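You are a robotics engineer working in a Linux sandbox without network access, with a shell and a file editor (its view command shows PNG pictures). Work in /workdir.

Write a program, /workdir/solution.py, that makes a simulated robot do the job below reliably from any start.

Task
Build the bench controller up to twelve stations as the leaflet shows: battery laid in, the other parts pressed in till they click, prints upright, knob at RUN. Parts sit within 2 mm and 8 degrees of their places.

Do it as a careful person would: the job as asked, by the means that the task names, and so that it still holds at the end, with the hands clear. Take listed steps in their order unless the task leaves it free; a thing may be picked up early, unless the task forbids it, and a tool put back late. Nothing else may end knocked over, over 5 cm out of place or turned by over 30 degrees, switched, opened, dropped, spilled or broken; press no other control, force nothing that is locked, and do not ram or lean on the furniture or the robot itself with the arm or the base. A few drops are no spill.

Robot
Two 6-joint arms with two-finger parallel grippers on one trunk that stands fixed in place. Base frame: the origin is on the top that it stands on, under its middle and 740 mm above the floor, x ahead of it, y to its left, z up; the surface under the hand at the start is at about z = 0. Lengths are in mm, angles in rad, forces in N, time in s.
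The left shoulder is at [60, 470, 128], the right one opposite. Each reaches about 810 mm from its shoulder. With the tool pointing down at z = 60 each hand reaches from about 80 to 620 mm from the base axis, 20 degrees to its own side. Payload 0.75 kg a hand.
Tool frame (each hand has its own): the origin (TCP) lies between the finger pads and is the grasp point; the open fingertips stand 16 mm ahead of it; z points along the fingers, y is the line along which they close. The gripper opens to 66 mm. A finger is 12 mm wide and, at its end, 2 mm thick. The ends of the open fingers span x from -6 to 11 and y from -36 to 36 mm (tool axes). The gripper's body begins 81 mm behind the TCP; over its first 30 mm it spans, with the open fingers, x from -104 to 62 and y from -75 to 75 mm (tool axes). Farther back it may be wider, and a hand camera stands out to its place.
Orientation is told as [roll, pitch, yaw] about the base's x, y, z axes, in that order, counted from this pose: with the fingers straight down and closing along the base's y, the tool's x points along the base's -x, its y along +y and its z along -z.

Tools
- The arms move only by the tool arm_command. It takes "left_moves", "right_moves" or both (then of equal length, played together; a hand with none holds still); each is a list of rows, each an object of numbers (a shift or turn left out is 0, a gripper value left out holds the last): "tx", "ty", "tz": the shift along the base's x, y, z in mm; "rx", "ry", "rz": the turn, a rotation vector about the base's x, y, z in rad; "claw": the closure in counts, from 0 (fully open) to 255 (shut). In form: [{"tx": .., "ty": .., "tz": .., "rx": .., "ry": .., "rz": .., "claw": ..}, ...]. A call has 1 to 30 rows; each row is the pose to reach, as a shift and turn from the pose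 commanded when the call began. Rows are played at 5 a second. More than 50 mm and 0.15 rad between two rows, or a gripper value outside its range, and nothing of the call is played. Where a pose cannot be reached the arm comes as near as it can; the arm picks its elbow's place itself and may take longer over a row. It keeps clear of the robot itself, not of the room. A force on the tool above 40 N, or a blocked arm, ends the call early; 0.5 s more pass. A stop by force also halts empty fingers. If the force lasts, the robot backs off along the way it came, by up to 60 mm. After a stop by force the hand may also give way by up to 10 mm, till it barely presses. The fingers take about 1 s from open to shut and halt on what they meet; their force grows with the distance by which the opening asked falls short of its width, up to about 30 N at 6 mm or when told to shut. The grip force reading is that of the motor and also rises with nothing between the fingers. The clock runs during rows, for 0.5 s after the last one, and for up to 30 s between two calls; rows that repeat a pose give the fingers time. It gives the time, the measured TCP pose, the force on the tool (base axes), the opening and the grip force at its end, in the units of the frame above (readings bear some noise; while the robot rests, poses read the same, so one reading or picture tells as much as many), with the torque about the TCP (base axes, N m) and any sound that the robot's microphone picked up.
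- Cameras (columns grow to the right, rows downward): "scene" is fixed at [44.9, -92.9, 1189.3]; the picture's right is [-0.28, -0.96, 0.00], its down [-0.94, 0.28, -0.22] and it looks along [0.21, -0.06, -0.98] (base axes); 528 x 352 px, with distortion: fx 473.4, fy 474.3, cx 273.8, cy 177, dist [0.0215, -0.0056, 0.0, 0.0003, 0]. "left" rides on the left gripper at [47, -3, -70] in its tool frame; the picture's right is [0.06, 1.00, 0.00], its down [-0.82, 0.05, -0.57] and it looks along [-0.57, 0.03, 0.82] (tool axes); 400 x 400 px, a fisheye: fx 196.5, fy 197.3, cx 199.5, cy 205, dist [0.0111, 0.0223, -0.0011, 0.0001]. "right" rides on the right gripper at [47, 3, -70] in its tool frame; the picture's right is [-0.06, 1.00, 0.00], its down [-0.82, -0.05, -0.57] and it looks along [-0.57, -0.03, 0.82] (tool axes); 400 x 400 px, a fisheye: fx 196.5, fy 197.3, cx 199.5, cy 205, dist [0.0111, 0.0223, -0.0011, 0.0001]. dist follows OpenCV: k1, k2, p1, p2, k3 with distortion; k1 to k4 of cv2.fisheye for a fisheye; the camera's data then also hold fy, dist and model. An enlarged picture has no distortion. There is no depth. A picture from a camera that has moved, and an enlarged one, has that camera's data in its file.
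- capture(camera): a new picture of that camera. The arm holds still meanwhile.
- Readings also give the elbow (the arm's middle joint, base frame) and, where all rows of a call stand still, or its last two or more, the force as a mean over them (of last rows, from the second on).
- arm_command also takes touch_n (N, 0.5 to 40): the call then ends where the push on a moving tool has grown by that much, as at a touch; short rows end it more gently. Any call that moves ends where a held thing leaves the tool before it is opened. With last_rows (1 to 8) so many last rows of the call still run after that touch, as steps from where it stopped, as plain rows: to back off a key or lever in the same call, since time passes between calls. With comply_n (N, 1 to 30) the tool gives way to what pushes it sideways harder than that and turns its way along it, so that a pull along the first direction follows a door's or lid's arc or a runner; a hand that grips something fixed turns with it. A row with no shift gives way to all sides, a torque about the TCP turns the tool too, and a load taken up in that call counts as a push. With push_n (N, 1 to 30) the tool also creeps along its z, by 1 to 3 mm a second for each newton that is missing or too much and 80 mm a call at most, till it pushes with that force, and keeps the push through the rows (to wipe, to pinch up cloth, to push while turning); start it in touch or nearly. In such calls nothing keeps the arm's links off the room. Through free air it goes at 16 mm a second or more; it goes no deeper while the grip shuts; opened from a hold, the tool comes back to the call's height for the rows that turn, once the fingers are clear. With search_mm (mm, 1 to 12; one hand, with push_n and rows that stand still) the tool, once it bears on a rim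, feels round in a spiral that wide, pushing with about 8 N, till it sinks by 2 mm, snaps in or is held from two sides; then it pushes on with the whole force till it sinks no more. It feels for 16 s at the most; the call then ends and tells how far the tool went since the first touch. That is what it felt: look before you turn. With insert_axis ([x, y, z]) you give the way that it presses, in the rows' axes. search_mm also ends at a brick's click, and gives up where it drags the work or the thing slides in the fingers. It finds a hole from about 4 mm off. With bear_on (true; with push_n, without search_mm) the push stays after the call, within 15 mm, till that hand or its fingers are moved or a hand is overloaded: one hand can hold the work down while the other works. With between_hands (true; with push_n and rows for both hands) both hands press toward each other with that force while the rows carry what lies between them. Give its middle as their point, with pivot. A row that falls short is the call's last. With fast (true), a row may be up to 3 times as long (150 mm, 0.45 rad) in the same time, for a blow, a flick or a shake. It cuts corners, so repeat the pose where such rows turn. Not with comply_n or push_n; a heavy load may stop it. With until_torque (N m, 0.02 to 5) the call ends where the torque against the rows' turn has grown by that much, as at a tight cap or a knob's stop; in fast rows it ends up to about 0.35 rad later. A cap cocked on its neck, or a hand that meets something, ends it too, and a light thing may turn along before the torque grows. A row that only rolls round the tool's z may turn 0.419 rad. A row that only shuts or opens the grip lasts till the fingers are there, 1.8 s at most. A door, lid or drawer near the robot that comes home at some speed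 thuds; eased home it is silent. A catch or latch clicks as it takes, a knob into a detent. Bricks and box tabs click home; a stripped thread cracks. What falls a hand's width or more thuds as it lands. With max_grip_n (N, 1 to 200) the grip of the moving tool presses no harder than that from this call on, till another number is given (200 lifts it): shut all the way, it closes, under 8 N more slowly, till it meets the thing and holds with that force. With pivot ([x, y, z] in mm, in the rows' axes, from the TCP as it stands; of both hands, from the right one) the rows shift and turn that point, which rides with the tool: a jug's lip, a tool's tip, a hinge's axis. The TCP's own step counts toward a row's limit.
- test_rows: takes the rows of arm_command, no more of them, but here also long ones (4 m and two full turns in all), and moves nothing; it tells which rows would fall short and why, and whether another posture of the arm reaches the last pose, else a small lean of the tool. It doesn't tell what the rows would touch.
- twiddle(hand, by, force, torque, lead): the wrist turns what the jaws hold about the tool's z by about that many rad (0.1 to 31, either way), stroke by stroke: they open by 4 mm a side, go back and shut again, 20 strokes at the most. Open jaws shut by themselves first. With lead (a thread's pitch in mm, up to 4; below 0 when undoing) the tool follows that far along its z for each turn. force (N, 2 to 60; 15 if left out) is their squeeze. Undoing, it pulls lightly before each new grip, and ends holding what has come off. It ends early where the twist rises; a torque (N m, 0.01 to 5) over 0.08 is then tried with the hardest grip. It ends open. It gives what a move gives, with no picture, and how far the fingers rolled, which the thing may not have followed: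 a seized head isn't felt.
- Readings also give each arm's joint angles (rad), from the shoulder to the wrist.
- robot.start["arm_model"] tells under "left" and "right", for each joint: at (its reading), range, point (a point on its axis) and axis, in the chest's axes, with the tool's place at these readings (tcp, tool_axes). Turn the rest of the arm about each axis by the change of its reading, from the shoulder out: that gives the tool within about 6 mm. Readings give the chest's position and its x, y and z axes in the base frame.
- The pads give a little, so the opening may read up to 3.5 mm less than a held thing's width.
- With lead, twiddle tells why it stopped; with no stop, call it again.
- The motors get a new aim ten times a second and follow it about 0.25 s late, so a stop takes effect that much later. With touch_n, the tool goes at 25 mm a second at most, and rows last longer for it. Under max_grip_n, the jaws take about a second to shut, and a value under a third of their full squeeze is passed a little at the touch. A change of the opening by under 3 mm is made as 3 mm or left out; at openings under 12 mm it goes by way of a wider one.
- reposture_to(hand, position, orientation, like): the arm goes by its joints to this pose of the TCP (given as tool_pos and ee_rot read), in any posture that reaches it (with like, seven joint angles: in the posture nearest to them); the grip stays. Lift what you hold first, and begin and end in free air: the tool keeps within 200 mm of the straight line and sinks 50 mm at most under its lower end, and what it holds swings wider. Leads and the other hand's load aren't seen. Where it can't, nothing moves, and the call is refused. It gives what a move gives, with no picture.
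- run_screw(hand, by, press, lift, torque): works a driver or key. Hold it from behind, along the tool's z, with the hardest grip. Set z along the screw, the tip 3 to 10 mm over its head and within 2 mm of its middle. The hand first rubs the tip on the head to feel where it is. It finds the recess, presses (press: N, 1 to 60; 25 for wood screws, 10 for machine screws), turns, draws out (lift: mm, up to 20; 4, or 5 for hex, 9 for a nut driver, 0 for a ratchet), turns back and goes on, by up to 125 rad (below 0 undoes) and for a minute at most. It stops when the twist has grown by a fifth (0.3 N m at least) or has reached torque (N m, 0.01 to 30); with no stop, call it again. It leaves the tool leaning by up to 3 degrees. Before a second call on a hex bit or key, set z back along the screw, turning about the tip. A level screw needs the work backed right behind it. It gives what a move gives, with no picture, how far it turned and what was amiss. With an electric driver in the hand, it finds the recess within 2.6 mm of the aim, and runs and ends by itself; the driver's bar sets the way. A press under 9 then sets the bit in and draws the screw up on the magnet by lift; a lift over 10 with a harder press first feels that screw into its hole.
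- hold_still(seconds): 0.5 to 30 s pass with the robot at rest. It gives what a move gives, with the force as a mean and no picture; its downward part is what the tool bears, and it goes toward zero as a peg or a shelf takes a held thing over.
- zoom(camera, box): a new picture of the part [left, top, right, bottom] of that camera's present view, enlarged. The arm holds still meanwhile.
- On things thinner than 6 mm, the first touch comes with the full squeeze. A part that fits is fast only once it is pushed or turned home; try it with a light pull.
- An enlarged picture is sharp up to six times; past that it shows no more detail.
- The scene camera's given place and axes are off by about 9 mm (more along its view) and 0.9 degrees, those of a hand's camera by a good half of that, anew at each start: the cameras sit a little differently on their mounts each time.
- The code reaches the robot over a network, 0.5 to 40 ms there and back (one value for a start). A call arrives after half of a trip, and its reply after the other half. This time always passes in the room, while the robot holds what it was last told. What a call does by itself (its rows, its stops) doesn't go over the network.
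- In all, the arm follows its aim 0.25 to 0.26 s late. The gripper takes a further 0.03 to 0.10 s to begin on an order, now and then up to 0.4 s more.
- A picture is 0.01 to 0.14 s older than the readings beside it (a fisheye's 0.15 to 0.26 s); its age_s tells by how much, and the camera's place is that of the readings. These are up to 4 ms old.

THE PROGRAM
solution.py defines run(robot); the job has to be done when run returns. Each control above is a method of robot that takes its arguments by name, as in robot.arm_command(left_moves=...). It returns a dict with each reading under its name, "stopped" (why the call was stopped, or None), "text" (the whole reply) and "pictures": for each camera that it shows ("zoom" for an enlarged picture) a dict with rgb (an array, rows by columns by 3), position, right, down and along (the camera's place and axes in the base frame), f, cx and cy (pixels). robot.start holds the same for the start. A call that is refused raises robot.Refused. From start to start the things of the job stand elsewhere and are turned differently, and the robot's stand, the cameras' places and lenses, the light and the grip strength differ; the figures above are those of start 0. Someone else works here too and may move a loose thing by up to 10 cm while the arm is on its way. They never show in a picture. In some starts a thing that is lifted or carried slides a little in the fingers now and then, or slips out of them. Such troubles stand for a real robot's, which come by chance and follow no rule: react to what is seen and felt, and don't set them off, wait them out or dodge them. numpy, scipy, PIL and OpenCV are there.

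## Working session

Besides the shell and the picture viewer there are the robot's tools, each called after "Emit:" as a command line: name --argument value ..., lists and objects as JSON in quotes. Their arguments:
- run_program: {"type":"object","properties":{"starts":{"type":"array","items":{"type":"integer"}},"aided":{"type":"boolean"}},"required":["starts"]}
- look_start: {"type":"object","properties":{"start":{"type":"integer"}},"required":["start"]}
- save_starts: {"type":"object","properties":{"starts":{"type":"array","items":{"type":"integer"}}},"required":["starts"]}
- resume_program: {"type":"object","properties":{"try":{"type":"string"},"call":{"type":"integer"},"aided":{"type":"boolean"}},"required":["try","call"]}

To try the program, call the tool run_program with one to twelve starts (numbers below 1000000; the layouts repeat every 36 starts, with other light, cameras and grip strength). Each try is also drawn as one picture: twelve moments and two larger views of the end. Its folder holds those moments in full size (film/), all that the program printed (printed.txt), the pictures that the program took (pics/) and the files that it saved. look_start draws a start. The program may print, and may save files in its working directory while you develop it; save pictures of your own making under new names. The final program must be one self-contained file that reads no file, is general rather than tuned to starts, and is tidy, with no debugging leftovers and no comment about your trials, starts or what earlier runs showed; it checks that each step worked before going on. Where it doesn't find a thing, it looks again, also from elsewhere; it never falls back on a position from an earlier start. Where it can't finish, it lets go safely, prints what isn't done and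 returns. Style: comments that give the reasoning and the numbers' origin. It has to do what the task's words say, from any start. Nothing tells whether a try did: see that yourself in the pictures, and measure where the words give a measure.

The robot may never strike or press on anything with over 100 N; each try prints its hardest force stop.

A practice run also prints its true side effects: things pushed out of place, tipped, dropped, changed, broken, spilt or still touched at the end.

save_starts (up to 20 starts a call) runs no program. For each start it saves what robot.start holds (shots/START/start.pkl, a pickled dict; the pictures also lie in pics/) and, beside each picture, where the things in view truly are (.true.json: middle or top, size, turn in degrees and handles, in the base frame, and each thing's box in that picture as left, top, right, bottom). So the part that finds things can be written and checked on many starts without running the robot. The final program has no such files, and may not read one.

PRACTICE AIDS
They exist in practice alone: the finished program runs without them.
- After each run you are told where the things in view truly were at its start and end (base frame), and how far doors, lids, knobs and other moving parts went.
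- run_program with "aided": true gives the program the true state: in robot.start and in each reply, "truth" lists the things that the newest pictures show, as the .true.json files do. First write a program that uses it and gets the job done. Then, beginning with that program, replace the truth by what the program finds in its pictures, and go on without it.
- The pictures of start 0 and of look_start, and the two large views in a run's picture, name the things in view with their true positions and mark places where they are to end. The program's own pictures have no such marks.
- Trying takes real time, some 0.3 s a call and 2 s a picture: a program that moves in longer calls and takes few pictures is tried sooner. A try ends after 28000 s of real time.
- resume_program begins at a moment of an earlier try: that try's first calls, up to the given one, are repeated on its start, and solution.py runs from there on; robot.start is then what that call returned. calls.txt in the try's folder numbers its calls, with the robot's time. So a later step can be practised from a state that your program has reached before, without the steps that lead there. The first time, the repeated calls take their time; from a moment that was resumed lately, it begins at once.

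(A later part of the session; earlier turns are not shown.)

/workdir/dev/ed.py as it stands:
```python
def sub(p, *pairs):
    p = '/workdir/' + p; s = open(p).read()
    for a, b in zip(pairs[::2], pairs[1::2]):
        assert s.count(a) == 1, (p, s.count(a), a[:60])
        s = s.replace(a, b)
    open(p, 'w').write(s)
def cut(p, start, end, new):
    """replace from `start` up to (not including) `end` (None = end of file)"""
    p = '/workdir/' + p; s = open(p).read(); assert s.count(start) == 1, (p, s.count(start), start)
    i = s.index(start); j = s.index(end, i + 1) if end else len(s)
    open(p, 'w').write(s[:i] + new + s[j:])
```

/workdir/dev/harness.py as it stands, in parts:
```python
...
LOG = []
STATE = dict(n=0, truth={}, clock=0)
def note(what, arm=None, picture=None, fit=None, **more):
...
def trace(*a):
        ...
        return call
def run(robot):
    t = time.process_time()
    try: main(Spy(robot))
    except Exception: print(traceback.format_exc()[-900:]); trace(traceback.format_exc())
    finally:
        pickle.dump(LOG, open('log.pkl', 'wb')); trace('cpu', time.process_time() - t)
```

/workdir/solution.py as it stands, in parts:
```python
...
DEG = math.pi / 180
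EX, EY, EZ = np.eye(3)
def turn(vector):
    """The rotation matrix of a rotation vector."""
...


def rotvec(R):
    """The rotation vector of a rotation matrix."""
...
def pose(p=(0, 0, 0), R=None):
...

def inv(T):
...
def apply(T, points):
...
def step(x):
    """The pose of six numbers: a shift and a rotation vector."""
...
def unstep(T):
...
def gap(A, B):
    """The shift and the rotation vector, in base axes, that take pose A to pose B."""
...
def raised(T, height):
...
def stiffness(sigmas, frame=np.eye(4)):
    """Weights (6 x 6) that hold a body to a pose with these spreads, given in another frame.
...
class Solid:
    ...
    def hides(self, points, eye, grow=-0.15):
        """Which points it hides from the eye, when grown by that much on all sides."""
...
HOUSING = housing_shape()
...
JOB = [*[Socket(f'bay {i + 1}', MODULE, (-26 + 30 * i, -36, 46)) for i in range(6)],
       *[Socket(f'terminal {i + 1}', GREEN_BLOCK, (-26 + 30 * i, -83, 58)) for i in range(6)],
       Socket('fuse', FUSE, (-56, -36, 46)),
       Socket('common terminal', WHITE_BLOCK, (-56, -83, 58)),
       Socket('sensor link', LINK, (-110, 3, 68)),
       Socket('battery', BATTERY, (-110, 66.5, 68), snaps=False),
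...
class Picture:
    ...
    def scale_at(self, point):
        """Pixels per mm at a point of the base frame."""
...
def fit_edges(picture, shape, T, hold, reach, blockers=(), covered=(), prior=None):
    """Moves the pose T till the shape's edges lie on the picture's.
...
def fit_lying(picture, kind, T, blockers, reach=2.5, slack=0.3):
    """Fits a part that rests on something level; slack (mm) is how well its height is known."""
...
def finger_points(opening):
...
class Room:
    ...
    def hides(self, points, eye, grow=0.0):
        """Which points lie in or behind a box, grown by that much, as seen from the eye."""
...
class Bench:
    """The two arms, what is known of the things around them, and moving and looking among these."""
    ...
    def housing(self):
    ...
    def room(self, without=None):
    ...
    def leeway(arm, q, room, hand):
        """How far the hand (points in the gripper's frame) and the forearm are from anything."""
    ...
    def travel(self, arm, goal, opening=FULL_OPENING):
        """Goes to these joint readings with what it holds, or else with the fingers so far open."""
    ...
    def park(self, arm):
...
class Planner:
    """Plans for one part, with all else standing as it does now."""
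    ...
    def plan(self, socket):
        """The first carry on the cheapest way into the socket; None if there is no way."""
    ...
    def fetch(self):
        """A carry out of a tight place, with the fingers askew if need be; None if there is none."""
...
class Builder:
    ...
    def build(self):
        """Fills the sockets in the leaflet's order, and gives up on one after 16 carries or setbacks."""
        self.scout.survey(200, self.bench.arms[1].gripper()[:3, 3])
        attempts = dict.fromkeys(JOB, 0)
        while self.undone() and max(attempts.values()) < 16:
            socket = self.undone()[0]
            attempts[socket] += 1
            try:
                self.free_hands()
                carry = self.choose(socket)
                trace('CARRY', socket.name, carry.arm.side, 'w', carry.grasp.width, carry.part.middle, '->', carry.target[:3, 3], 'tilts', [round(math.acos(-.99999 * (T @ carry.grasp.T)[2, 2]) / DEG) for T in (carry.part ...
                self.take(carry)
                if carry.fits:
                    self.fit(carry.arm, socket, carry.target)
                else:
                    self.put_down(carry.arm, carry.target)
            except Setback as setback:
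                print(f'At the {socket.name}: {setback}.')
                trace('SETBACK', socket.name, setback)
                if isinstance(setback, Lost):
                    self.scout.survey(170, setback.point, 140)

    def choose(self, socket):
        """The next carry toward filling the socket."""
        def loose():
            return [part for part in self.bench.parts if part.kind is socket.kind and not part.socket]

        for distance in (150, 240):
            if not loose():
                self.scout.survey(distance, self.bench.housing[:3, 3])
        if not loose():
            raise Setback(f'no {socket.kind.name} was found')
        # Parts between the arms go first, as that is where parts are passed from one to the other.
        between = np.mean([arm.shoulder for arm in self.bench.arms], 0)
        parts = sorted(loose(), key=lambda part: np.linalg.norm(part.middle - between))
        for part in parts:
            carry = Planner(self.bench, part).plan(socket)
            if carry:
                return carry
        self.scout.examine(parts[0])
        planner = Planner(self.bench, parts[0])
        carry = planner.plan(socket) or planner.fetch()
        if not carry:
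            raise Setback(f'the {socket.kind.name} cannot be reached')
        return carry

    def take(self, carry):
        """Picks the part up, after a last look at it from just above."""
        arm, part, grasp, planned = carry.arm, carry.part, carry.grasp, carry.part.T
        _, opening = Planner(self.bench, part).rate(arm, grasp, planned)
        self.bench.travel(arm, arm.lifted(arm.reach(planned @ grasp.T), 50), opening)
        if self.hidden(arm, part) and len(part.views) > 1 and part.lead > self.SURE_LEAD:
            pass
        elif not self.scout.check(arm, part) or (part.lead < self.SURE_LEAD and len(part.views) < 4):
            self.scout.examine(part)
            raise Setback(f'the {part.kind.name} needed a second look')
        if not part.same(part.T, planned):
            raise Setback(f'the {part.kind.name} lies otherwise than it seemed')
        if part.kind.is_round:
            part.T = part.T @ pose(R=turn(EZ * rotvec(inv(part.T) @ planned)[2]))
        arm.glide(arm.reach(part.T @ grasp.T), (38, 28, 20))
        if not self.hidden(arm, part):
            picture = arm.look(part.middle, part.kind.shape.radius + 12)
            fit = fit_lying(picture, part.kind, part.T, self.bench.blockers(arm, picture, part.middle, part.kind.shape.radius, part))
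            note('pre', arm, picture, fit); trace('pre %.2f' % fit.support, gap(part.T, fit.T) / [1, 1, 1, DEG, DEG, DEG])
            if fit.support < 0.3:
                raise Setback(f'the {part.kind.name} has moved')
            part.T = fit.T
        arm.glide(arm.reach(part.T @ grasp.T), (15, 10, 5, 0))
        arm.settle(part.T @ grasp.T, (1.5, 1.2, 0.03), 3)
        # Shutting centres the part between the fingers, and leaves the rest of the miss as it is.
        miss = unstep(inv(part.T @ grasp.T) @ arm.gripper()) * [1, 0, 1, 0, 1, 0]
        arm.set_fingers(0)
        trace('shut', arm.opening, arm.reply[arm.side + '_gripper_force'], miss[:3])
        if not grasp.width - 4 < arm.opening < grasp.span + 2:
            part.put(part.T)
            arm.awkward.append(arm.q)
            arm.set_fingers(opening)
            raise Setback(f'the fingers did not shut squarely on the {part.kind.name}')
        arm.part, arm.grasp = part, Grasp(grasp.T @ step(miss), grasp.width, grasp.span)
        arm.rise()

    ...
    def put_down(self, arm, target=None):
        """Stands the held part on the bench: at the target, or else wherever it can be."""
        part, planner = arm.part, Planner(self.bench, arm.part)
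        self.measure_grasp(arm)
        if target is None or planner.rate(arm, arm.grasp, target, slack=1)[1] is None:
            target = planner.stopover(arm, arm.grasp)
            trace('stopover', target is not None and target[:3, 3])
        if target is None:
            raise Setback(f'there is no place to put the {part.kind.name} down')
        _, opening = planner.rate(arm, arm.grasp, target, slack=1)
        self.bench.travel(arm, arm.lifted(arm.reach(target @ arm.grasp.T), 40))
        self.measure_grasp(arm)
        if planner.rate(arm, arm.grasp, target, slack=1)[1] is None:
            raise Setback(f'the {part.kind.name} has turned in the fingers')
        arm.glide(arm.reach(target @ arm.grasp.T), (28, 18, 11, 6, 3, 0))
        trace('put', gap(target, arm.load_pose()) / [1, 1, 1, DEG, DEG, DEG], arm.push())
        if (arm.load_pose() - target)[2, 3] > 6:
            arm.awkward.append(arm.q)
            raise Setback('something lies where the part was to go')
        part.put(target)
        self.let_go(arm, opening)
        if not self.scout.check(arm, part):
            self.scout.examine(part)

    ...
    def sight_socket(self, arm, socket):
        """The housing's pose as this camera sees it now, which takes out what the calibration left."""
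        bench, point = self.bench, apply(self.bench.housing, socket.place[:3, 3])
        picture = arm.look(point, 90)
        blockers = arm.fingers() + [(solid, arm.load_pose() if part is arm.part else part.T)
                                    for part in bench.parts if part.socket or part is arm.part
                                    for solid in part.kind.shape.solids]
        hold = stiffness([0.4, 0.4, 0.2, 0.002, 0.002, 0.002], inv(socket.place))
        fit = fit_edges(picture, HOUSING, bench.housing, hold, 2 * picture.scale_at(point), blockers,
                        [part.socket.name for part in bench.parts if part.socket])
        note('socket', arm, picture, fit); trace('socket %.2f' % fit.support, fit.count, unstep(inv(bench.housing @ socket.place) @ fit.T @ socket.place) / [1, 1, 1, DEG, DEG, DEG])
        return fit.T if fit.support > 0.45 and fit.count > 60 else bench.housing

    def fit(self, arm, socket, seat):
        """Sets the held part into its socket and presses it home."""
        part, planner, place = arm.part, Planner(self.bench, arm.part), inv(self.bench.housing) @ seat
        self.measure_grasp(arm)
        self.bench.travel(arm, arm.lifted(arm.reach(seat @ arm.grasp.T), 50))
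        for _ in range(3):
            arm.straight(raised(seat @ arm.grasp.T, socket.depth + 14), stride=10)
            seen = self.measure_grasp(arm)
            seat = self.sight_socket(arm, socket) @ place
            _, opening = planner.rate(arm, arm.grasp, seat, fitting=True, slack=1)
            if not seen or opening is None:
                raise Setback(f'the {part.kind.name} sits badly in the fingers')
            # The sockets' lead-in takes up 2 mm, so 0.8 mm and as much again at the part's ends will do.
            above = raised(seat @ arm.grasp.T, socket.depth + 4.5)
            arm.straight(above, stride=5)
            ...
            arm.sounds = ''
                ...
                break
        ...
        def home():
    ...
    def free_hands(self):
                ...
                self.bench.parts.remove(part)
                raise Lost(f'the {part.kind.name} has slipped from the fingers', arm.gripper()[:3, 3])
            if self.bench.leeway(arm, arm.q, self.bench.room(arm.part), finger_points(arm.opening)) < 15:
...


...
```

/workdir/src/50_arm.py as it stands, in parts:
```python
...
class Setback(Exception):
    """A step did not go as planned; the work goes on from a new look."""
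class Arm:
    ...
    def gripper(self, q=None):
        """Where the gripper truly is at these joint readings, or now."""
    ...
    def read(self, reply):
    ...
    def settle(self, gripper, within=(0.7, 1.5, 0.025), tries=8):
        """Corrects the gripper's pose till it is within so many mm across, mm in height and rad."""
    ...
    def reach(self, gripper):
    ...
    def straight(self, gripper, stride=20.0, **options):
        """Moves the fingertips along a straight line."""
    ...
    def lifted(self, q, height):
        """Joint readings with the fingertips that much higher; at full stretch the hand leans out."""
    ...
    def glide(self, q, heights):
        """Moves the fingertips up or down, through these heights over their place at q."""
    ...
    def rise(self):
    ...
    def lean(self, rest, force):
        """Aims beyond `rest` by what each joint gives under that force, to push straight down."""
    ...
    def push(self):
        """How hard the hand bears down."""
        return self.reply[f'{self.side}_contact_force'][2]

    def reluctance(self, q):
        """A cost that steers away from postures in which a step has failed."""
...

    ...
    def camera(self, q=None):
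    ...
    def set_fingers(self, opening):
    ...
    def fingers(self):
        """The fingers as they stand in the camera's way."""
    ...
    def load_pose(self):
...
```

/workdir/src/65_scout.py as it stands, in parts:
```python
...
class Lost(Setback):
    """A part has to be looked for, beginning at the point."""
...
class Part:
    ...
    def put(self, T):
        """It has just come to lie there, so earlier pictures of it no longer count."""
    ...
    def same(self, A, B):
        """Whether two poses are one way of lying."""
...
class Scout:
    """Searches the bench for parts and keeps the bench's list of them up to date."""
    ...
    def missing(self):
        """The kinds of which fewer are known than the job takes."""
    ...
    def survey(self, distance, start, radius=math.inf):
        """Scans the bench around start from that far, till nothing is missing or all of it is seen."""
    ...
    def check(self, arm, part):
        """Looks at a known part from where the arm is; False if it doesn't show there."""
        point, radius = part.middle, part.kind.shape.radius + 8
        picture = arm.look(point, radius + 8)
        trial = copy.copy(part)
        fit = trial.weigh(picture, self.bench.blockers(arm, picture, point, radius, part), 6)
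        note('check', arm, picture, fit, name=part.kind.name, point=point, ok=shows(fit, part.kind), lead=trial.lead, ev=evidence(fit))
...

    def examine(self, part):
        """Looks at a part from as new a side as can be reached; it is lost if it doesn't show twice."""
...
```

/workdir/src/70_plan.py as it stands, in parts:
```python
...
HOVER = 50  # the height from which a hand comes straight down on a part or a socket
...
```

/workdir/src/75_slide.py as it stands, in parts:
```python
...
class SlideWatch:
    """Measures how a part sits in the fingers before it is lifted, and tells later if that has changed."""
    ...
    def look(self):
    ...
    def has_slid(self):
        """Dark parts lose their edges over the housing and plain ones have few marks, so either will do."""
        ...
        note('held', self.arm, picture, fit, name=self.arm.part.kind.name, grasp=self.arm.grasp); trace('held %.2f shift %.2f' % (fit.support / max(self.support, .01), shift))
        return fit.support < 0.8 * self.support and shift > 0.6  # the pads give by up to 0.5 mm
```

```bash
cd /workdir && export OMP_NUM_THREADS=1 && sed -i 's/fit.support < 0.8 \* self.support/fit.support < 0.68 * self.support/' src/75_slide.py && cat > src/80_build.py <<'E'
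class Builder:
    SURE_LEAD = 45  # mm of edge; a wrong way of lying wins by less than half of that

    def __init__(self, bench):
        self.bench, self.scout, self.carry = bench, Scout(bench), None

    def undone(self):
        return [socket for socket in JOB if not any(part.socket is socket for part in self.bench.parts)]

    def build(self):
        """Fills the sockets in the leaflet's order. One takes three carries at most, so 20 tries are ample."""
        self.bench.get_ready()
        self.scout.survey(200, self.bench.arms[1].gripper()[:3, 3])
        tries = dict.fromkeys(JOB, 0)
        while self.undone() and max(tries.values()) < 20:
            socket = self.undone()[0]
            tries[socket] += 1
            try:
                self.free_hands()
                self.carry = carry = self.choose(socket)
                trace('CARRY', socket.name, carry.arm.side, 'w', carry.grasp.width, carry.part.middle, '->', carry.target[:3, 3], 'tilts', [round(math.acos(-.99999 * (T @ carry.grasp.T)[2, 2]) / DEG) for T in (carry.part.T, carry.target)], 'lead %.0f' % carry.part.lead)
                if self.approach(carry):
                    self.grip(carry)
                    if carry.fits:
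                        self.fit(carry, socket)
                    else:
                        self.put_down(carry, carry.target)
            except Setback as setback:
                print(f'At the {socket.name}: {setback}.')
                trace('SETBACK', socket.name, setback)
                if isinstance(setback, Lost):
                    self.scout.survey(170, setback.point, 140)

    def choose(self, socket):
        """The next carry toward filling the socket."""
        def loose():
            return [part for part in self.bench.parts if part.kind is socket.kind and not part.socket]

        for distance in (150, 240):
            if not loose():
                self.scout.survey(distance, self.bench.housing[:3, 3])
        if not loose():
            raise Setback(f'no {socket.kind.name} was found')
        # Parts between the arms go first, as that is where parts are passed from one to the other.
        between = np.mean([arm.shoulder for arm in self.bench.arms], 0)
        parts = sorted(loose(), key=lambda part: np.linalg.norm(part.middle - between))
        for part in parts:
            carry = Planner(self.bench, part).plan(socket)
            if carry:
                return carry
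        for part in parts:
            self.scout.examine(part)
            planner = Planner(self.bench, part)
            carry = planner.plan(socket) or planner.fetch()
            if carry:
                return carry
        raise Setback(f'the {socket.kind.name} cannot be reached')

    def in_sight(self, arm, part):
        """Whether most of a part is in the open as the arm's camera sees it."""
        points = apply(raised(part.T, 2), part.hull)
        return self.bench.room(part).hides(points, arm.camera()[:3, 3]).mean() < 0.4

    def approach(self, carry):
        """Goes over the part and looks at it; False if the carry has to be planned anew."""
        arm, part, planned = carry.arm, carry.part, carry.part.T
        _, opening = Planner(self.bench, part).opening(carry.grasp, planned)
        self.bench.travel(arm, arm.lifted(arm.reach(planned @ carry.grasp.T), HOVER), opening)
        seen = self.scout.check(arm, part) if self.in_sight(arm, part) else len(part.views) > 1
        if not seen or (part.lead < self.SURE_LEAD and len(part.views) < 4):
            trace('second look', seen, part.lead)
            self.scout.examine(part)
            return False
        if not part.same(part.T, planned):
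            trace('lies otherwise')
            return False
        if part.kind.is_round:
            part.T = part.T @ pose(R=turn(EZ * rotvec(inv(part.T) @ planned)[2]))
        return True

    def grip(self, carry):
        """Comes down on the part, with a last look on the way, and shuts the fingers on it."""
        arm, part, grasp, opening = carry.arm, carry.part, carry.grasp, carry.arm.opening
        arm.glide(arm.reach(part.T @ grasp.T), (38, 28, 20))
        if self.in_sight(arm, part):
            radius = part.kind.shape.radius
            picture = arm.look(part.middle, radius + 12)
            fit = fit_lying(picture, part.kind, part.T, self.bench.blockers(arm, picture, part.middle, radius, part))
            note('pre', arm, picture, fit); trace('pre %.2f' % fit.support, gap(part.T, fit.T) / [1, 1, 1, DEG, DEG, DEG], 'miss', gap(part.T @ grasp.T, arm.gripper())[:3], opening)
            if fit.support < 0.3:
                raise Setback(f'the {part.kind.name} has moved')
            part.T = fit.T
        q = arm.reach(part.T @ grasp.T)
        if opening - grasp.span < 10:
            arm.settle(arm.gripper(arm.lifted(q, 15)), (1.2, 4, 0.03), 3)
        arm.glide(q, (14, 9, 4, 0))
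        arm.settle(part.T @ grasp.T, (1.5, 1.2, 0.03), 3)
        # Shutting centres the part between the fingers, and leaves the rest of the miss as it is.
        miss = unstep(inv(part.T @ grasp.T) @ arm.gripper()) * [1, 0, 1, 0, 1, 0]
        arm.set_fingers(0)
        trace('shut', arm.opening, arm.reply[arm.side + '_gripper_force'], miss[:3])
        part.put(part.T)
        if not grasp.width - 4 < arm.opening < grasp.span + 2:
            arm.awkward.append(arm.q)
            self.let_go(arm, opening)
            raise Setback(f'the fingers did not shut squarely on the {part.kind.name}')
        arm.part, arm.grasp = part, grasp.T @ step(miss)

    def put_down(self, carry, target):
        """Sets the held part on the bench and looks how it has come to lie."""
        arm, part, G = carry.arm, carry.part, target @ carry.grasp.T
        self.lift_clear(arm)
        self.bench.travel(arm, arm.lifted(arm.reach(G), 40))
        self.bench.shunned.append(G[:3, 3])  # till it has proved to be free
        arm.glide(arm.reach(G), (28, 18, 11, 6, 3, 0))
        if arm.push() < 8:
            arm.settle(G, (10, 2.5, 0.1), 1)
        trace('put', gap(G, arm.gripper()) / [1, 1, 1, DEG, DEG, DEG], arm.push())
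        if (arm.gripper() - G)[2, 3] > 11:  # a part that has slid in the fingers touches up to that much early
            raise Setback('something lies where the part was to go')
        self.bench.shunned.pop()
        part.put(target)
        self.let_go(arm, Planner(self.bench, part).opening(carry.grasp, target)[1])
        if not self.scout.check(arm, part):
            self.scout.examine(part)

    def lift_clear(self, arm):
        if self.bench.leeway(arm, arm.q, self.bench.room(), finger_points(arm.opening)) < 20:
            arm.rise()

    @staticmethod
    def let_go(arm, opening):
        arm.part = None
        arm.set_fingers(opening)
        arm.rise()

    def sight_socket(self, arm, socket):
        """The housing's pose as this camera sees it now, which takes out what the calibration left."""
        bench, point = self.bench, apply(self.bench.housing, socket.place[:3, 3])
        picture = arm.look(point, 72)
        blockers = arm.fingers() + [(solid, arm.load_pose() if part is arm.part else part.T)
                                    for part in bench.parts if part.socket or part is arm.part
                                    for solid in part.kind.shape.solids]
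        hold = stiffness([0.4, 0.4, 0.2, 0.002, 0.002, 0.002], inv(socket.place))
        fit = fit_edges(picture, HOUSING, bench.housing, hold, 2 * picture.scale_at(point), blockers,
                        [part.socket.name for part in bench.parts if part.socket])
        note('socket', arm, picture, fit); trace('socket %.2f' % fit.support, fit.count, unstep(inv(bench.housing @ socket.place) @ fit.T @ socket.place) / [1, 1, 1, DEG, DEG, DEG])
        return fit.T if fit.support > 0.45 and fit.count > 60 else bench.housing

    def fit(self, carry, socket):
        """Sets the held part into its socket and presses it home."""
        arm, part, place = carry.arm, carry.part, inv(self.bench.housing) @ carry.target
        watch = SlideWatch(arm)
        arm.rise()
        self.bench.travel(arm, arm.lifted(arm.reach(carry.target @ arm.grasp), HOVER))
        for _ in range(3):
            arm.straight(raised(carry.target @ arm.grasp, socket.depth + 16), stride=10)
            if watch.has_slid():
                raise Setback(f'the {part.kind.name} has slid in the fingers')
            seat = self.sight_socket(arm, socket) @ place
            # The sockets' lead-in takes up 2 mm, so 0.8 mm and as much again at the part's ends will do.
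            above = raised(seat @ arm.grasp, socket.depth + 4.5)
            arm.straight(above, stride=5)
            arm.settle(above, (0.8, 3, min(0.03, 1.1 / part.kind.shape.radius)))
            trace('near', unstep(inv(seat) @ arm.load_pose()) / [1, 1, 1, DEG, DEG, DEG])
            arm.sounds = ''
            if self.press(arm, socket, seat @ arm.grasp):
                break
        else:
            arm.awkward.append(arm.q)
            raise Setback(f'the {part.kind.name} did not go in')
        part.put(seat)
        part.socket = socket
        self.let_go(arm, Planner(self.bench, part).opening(carry.grasp, seat, fitting=True)[1])
        picture = arm.look(part.middle, part.kind.shape.radius + 20); fit = fit_edges(picture, part.kind.shape, seat, stiffness([.4, .4, 3, .02, .02, .02]), 8, self.bench.blockers(arm, picture, part.middle, 30, part)); note('done', arm, picture, fit, name=socket.name); trace('DONE', socket.name, arm.sounds, '%.2f' % fit.support, unstep(inv(seat) @ fit.T) / [1, 1, 1, DEG, DEG, DEG])
        if socket.snaps and not arm.has_clicked():
            self.poke(carry, socket)

    @staticmethod
    def press(arm, socket, home):
        """Goes down to the gripper pose `home` and pushes harder step by step till there is a click.

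        It returns whether the part is in its socket. A part waits about 1 mm short of home for its
        click; the height tells of that only under a light push, before the fingers may have slid.
        """
        arm.straight(home, stride=3, trust=0)
        rest = arm.aim
        for force in range(6, 49, 6):
            trace('press', force - 6, gap(home, arm.gripper()) / [1, 1, 1, DEG, DEG, DEG], arm.reply[arm.side + '_contact_force'])
            if force <= 18:
                height = (arm.gripper() - home)[2, 3]
            is_home = arm.has_clicked() if socket.snaps else height < 1.5
            on_rim = force >= 18 and height > socket.depth - 1.7
            # Push fits take up to 25 N, and the robot stops at 40 N.
            if is_home or on_rim or arm.push() > (31 if socket.snaps else 12) or not arm.lean(rest, force):
                break
        arm.lean(rest, 0)
        return arm.has_clicked() or height < 2.5

    def poke(self, carry, socket):
        """Presses on a part's top with shut fingers, for a fit that is tighter than the grip is firm."""
        arm, part = carry.arm, carry.part
        top = part.T @ carry.grasp.T
        top[2, 3] = apply(part.T, part.kind.shape.corners)[:, 2].max()
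        arm.set_fingers(0)
        for _ in range(3):
            arm.straight(raised(top, 7), stride=8)
            arm.settle(raised(top, 7), (1, 3, 0.03))
            self.press(arm, socket, top)
            arm.rise()
            trace('POKED', arm.sounds)
            if arm.has_clicked():
                return
        print(f'The {socket.name} is filled, but no click was heard.')

    def free_hands(self):
        """After a setback: lifts the hands clear, and puts what one holds back where it was taken."""
        for arm in self.bench.arms:
            self.lift_clear(arm)
            if arm.part:
                arm.rest(1)  # empty fingers have shut by then
                if arm.opening < max(self.carry.grasp.width - 14, 2):
                    part, arm.part = arm.part, None
                    self.bench.parts.remove(part)
                    raise Lost(f'the {part.kind.name} has slipped from the fingers', arm.gripper()[:3, 3])
                self.put_down(self.carry, arm.part.T)

    def withdraw(self):
        """Leaves both hands empty and clear of the work."""
        for _ in range(3):
            try:
                self.free_hands()
                for arm in self.bench.arms:
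                    self.bench.park(arm)
                return
            except Setback as setback:
                print(f'While withdrawing: {setback}.')


E
cat > src/90_run.py <<'E'
def run(robot):
    builder = Builder(Bench(robot))
    try:
        builder.build()
    except Setback as setback:
        print(f'Cannot go on: {setback}.')
    builder.withdraw()
    undone = ', '.join(socket.name for socket in builder.undone())
    print(f'Not done: {undone}.' if undone else 'All parts are fitted.')
E
python - <<'E'
exec(open('dev/ed.py').read())
sub('src/50_arm.py','''    def reluctance(self''','''    def has_clicked(self):
        """Whether a part was heard to snap home, and not to pop out again."""
        return self.sounds.count('snap') > self.sounds.count('pop')

    def reluctance(self''')
sub('src/65_scout.py','''        point, radius = part.middle, part.kind.shape.radius + 8
''','''        reach = 6 if part.views else 12  # one that has just been let go may have toppled
        point, radius = part.middle, part.kind.shape.radius + reach + 2
''','radius, part), 6)','radius, part), reach)')
E
cat > dev/e10.py <<'E'
def main(robot):
    get_ready, choose = Bench.get_ready, Builder.choose
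    def ready(b):
        get_ready(b)
        note('cal', H=b.housing, leaflet=b.leaflet, x=b.calibration.x, arms=[(a.offsets, a.stand, a.mount) for a in b.arms], scene=robot.start['pictures']['scene']['position'])
        trace('calibrated', b.housing[:3, 3], b.leaflet[:2, 3], [round(float(e['support']), 2) for e in LOG if 'support' in e])
    def spy(B, socket):
        b = B.bench
        note('parts', parts=[(p.kind.name, p.T, p.lead) for p in b.parts], sockets=[p.socket and p.socket.name for p in b.parts])
        if B.scout.missing(): trace('missing', [k.name for k in B.scout.missing()])
        STATE['none'] = STATE.get('none', 0) + (not any(p.kind is socket.kind and not p.socket for p in b.parts))
        if STATE['clock'] > 2800 or STATE['none'] > 2: raise SystemError('too long')
        return choose(B, socket)
    Bench.get_ready, Builder.choose = ready, spy
    job(robot)
E
sed -i 's/^def run(robot):/job = run\ndef run(robot):/' dev/harness.py && cat src/*.py dev/harness.py dev/e10.py > solution.py && python -m pyflakes solution.py 2>&1 | head; python -c "import solution"
```

```text
python3.13: No module named pyflakes
```

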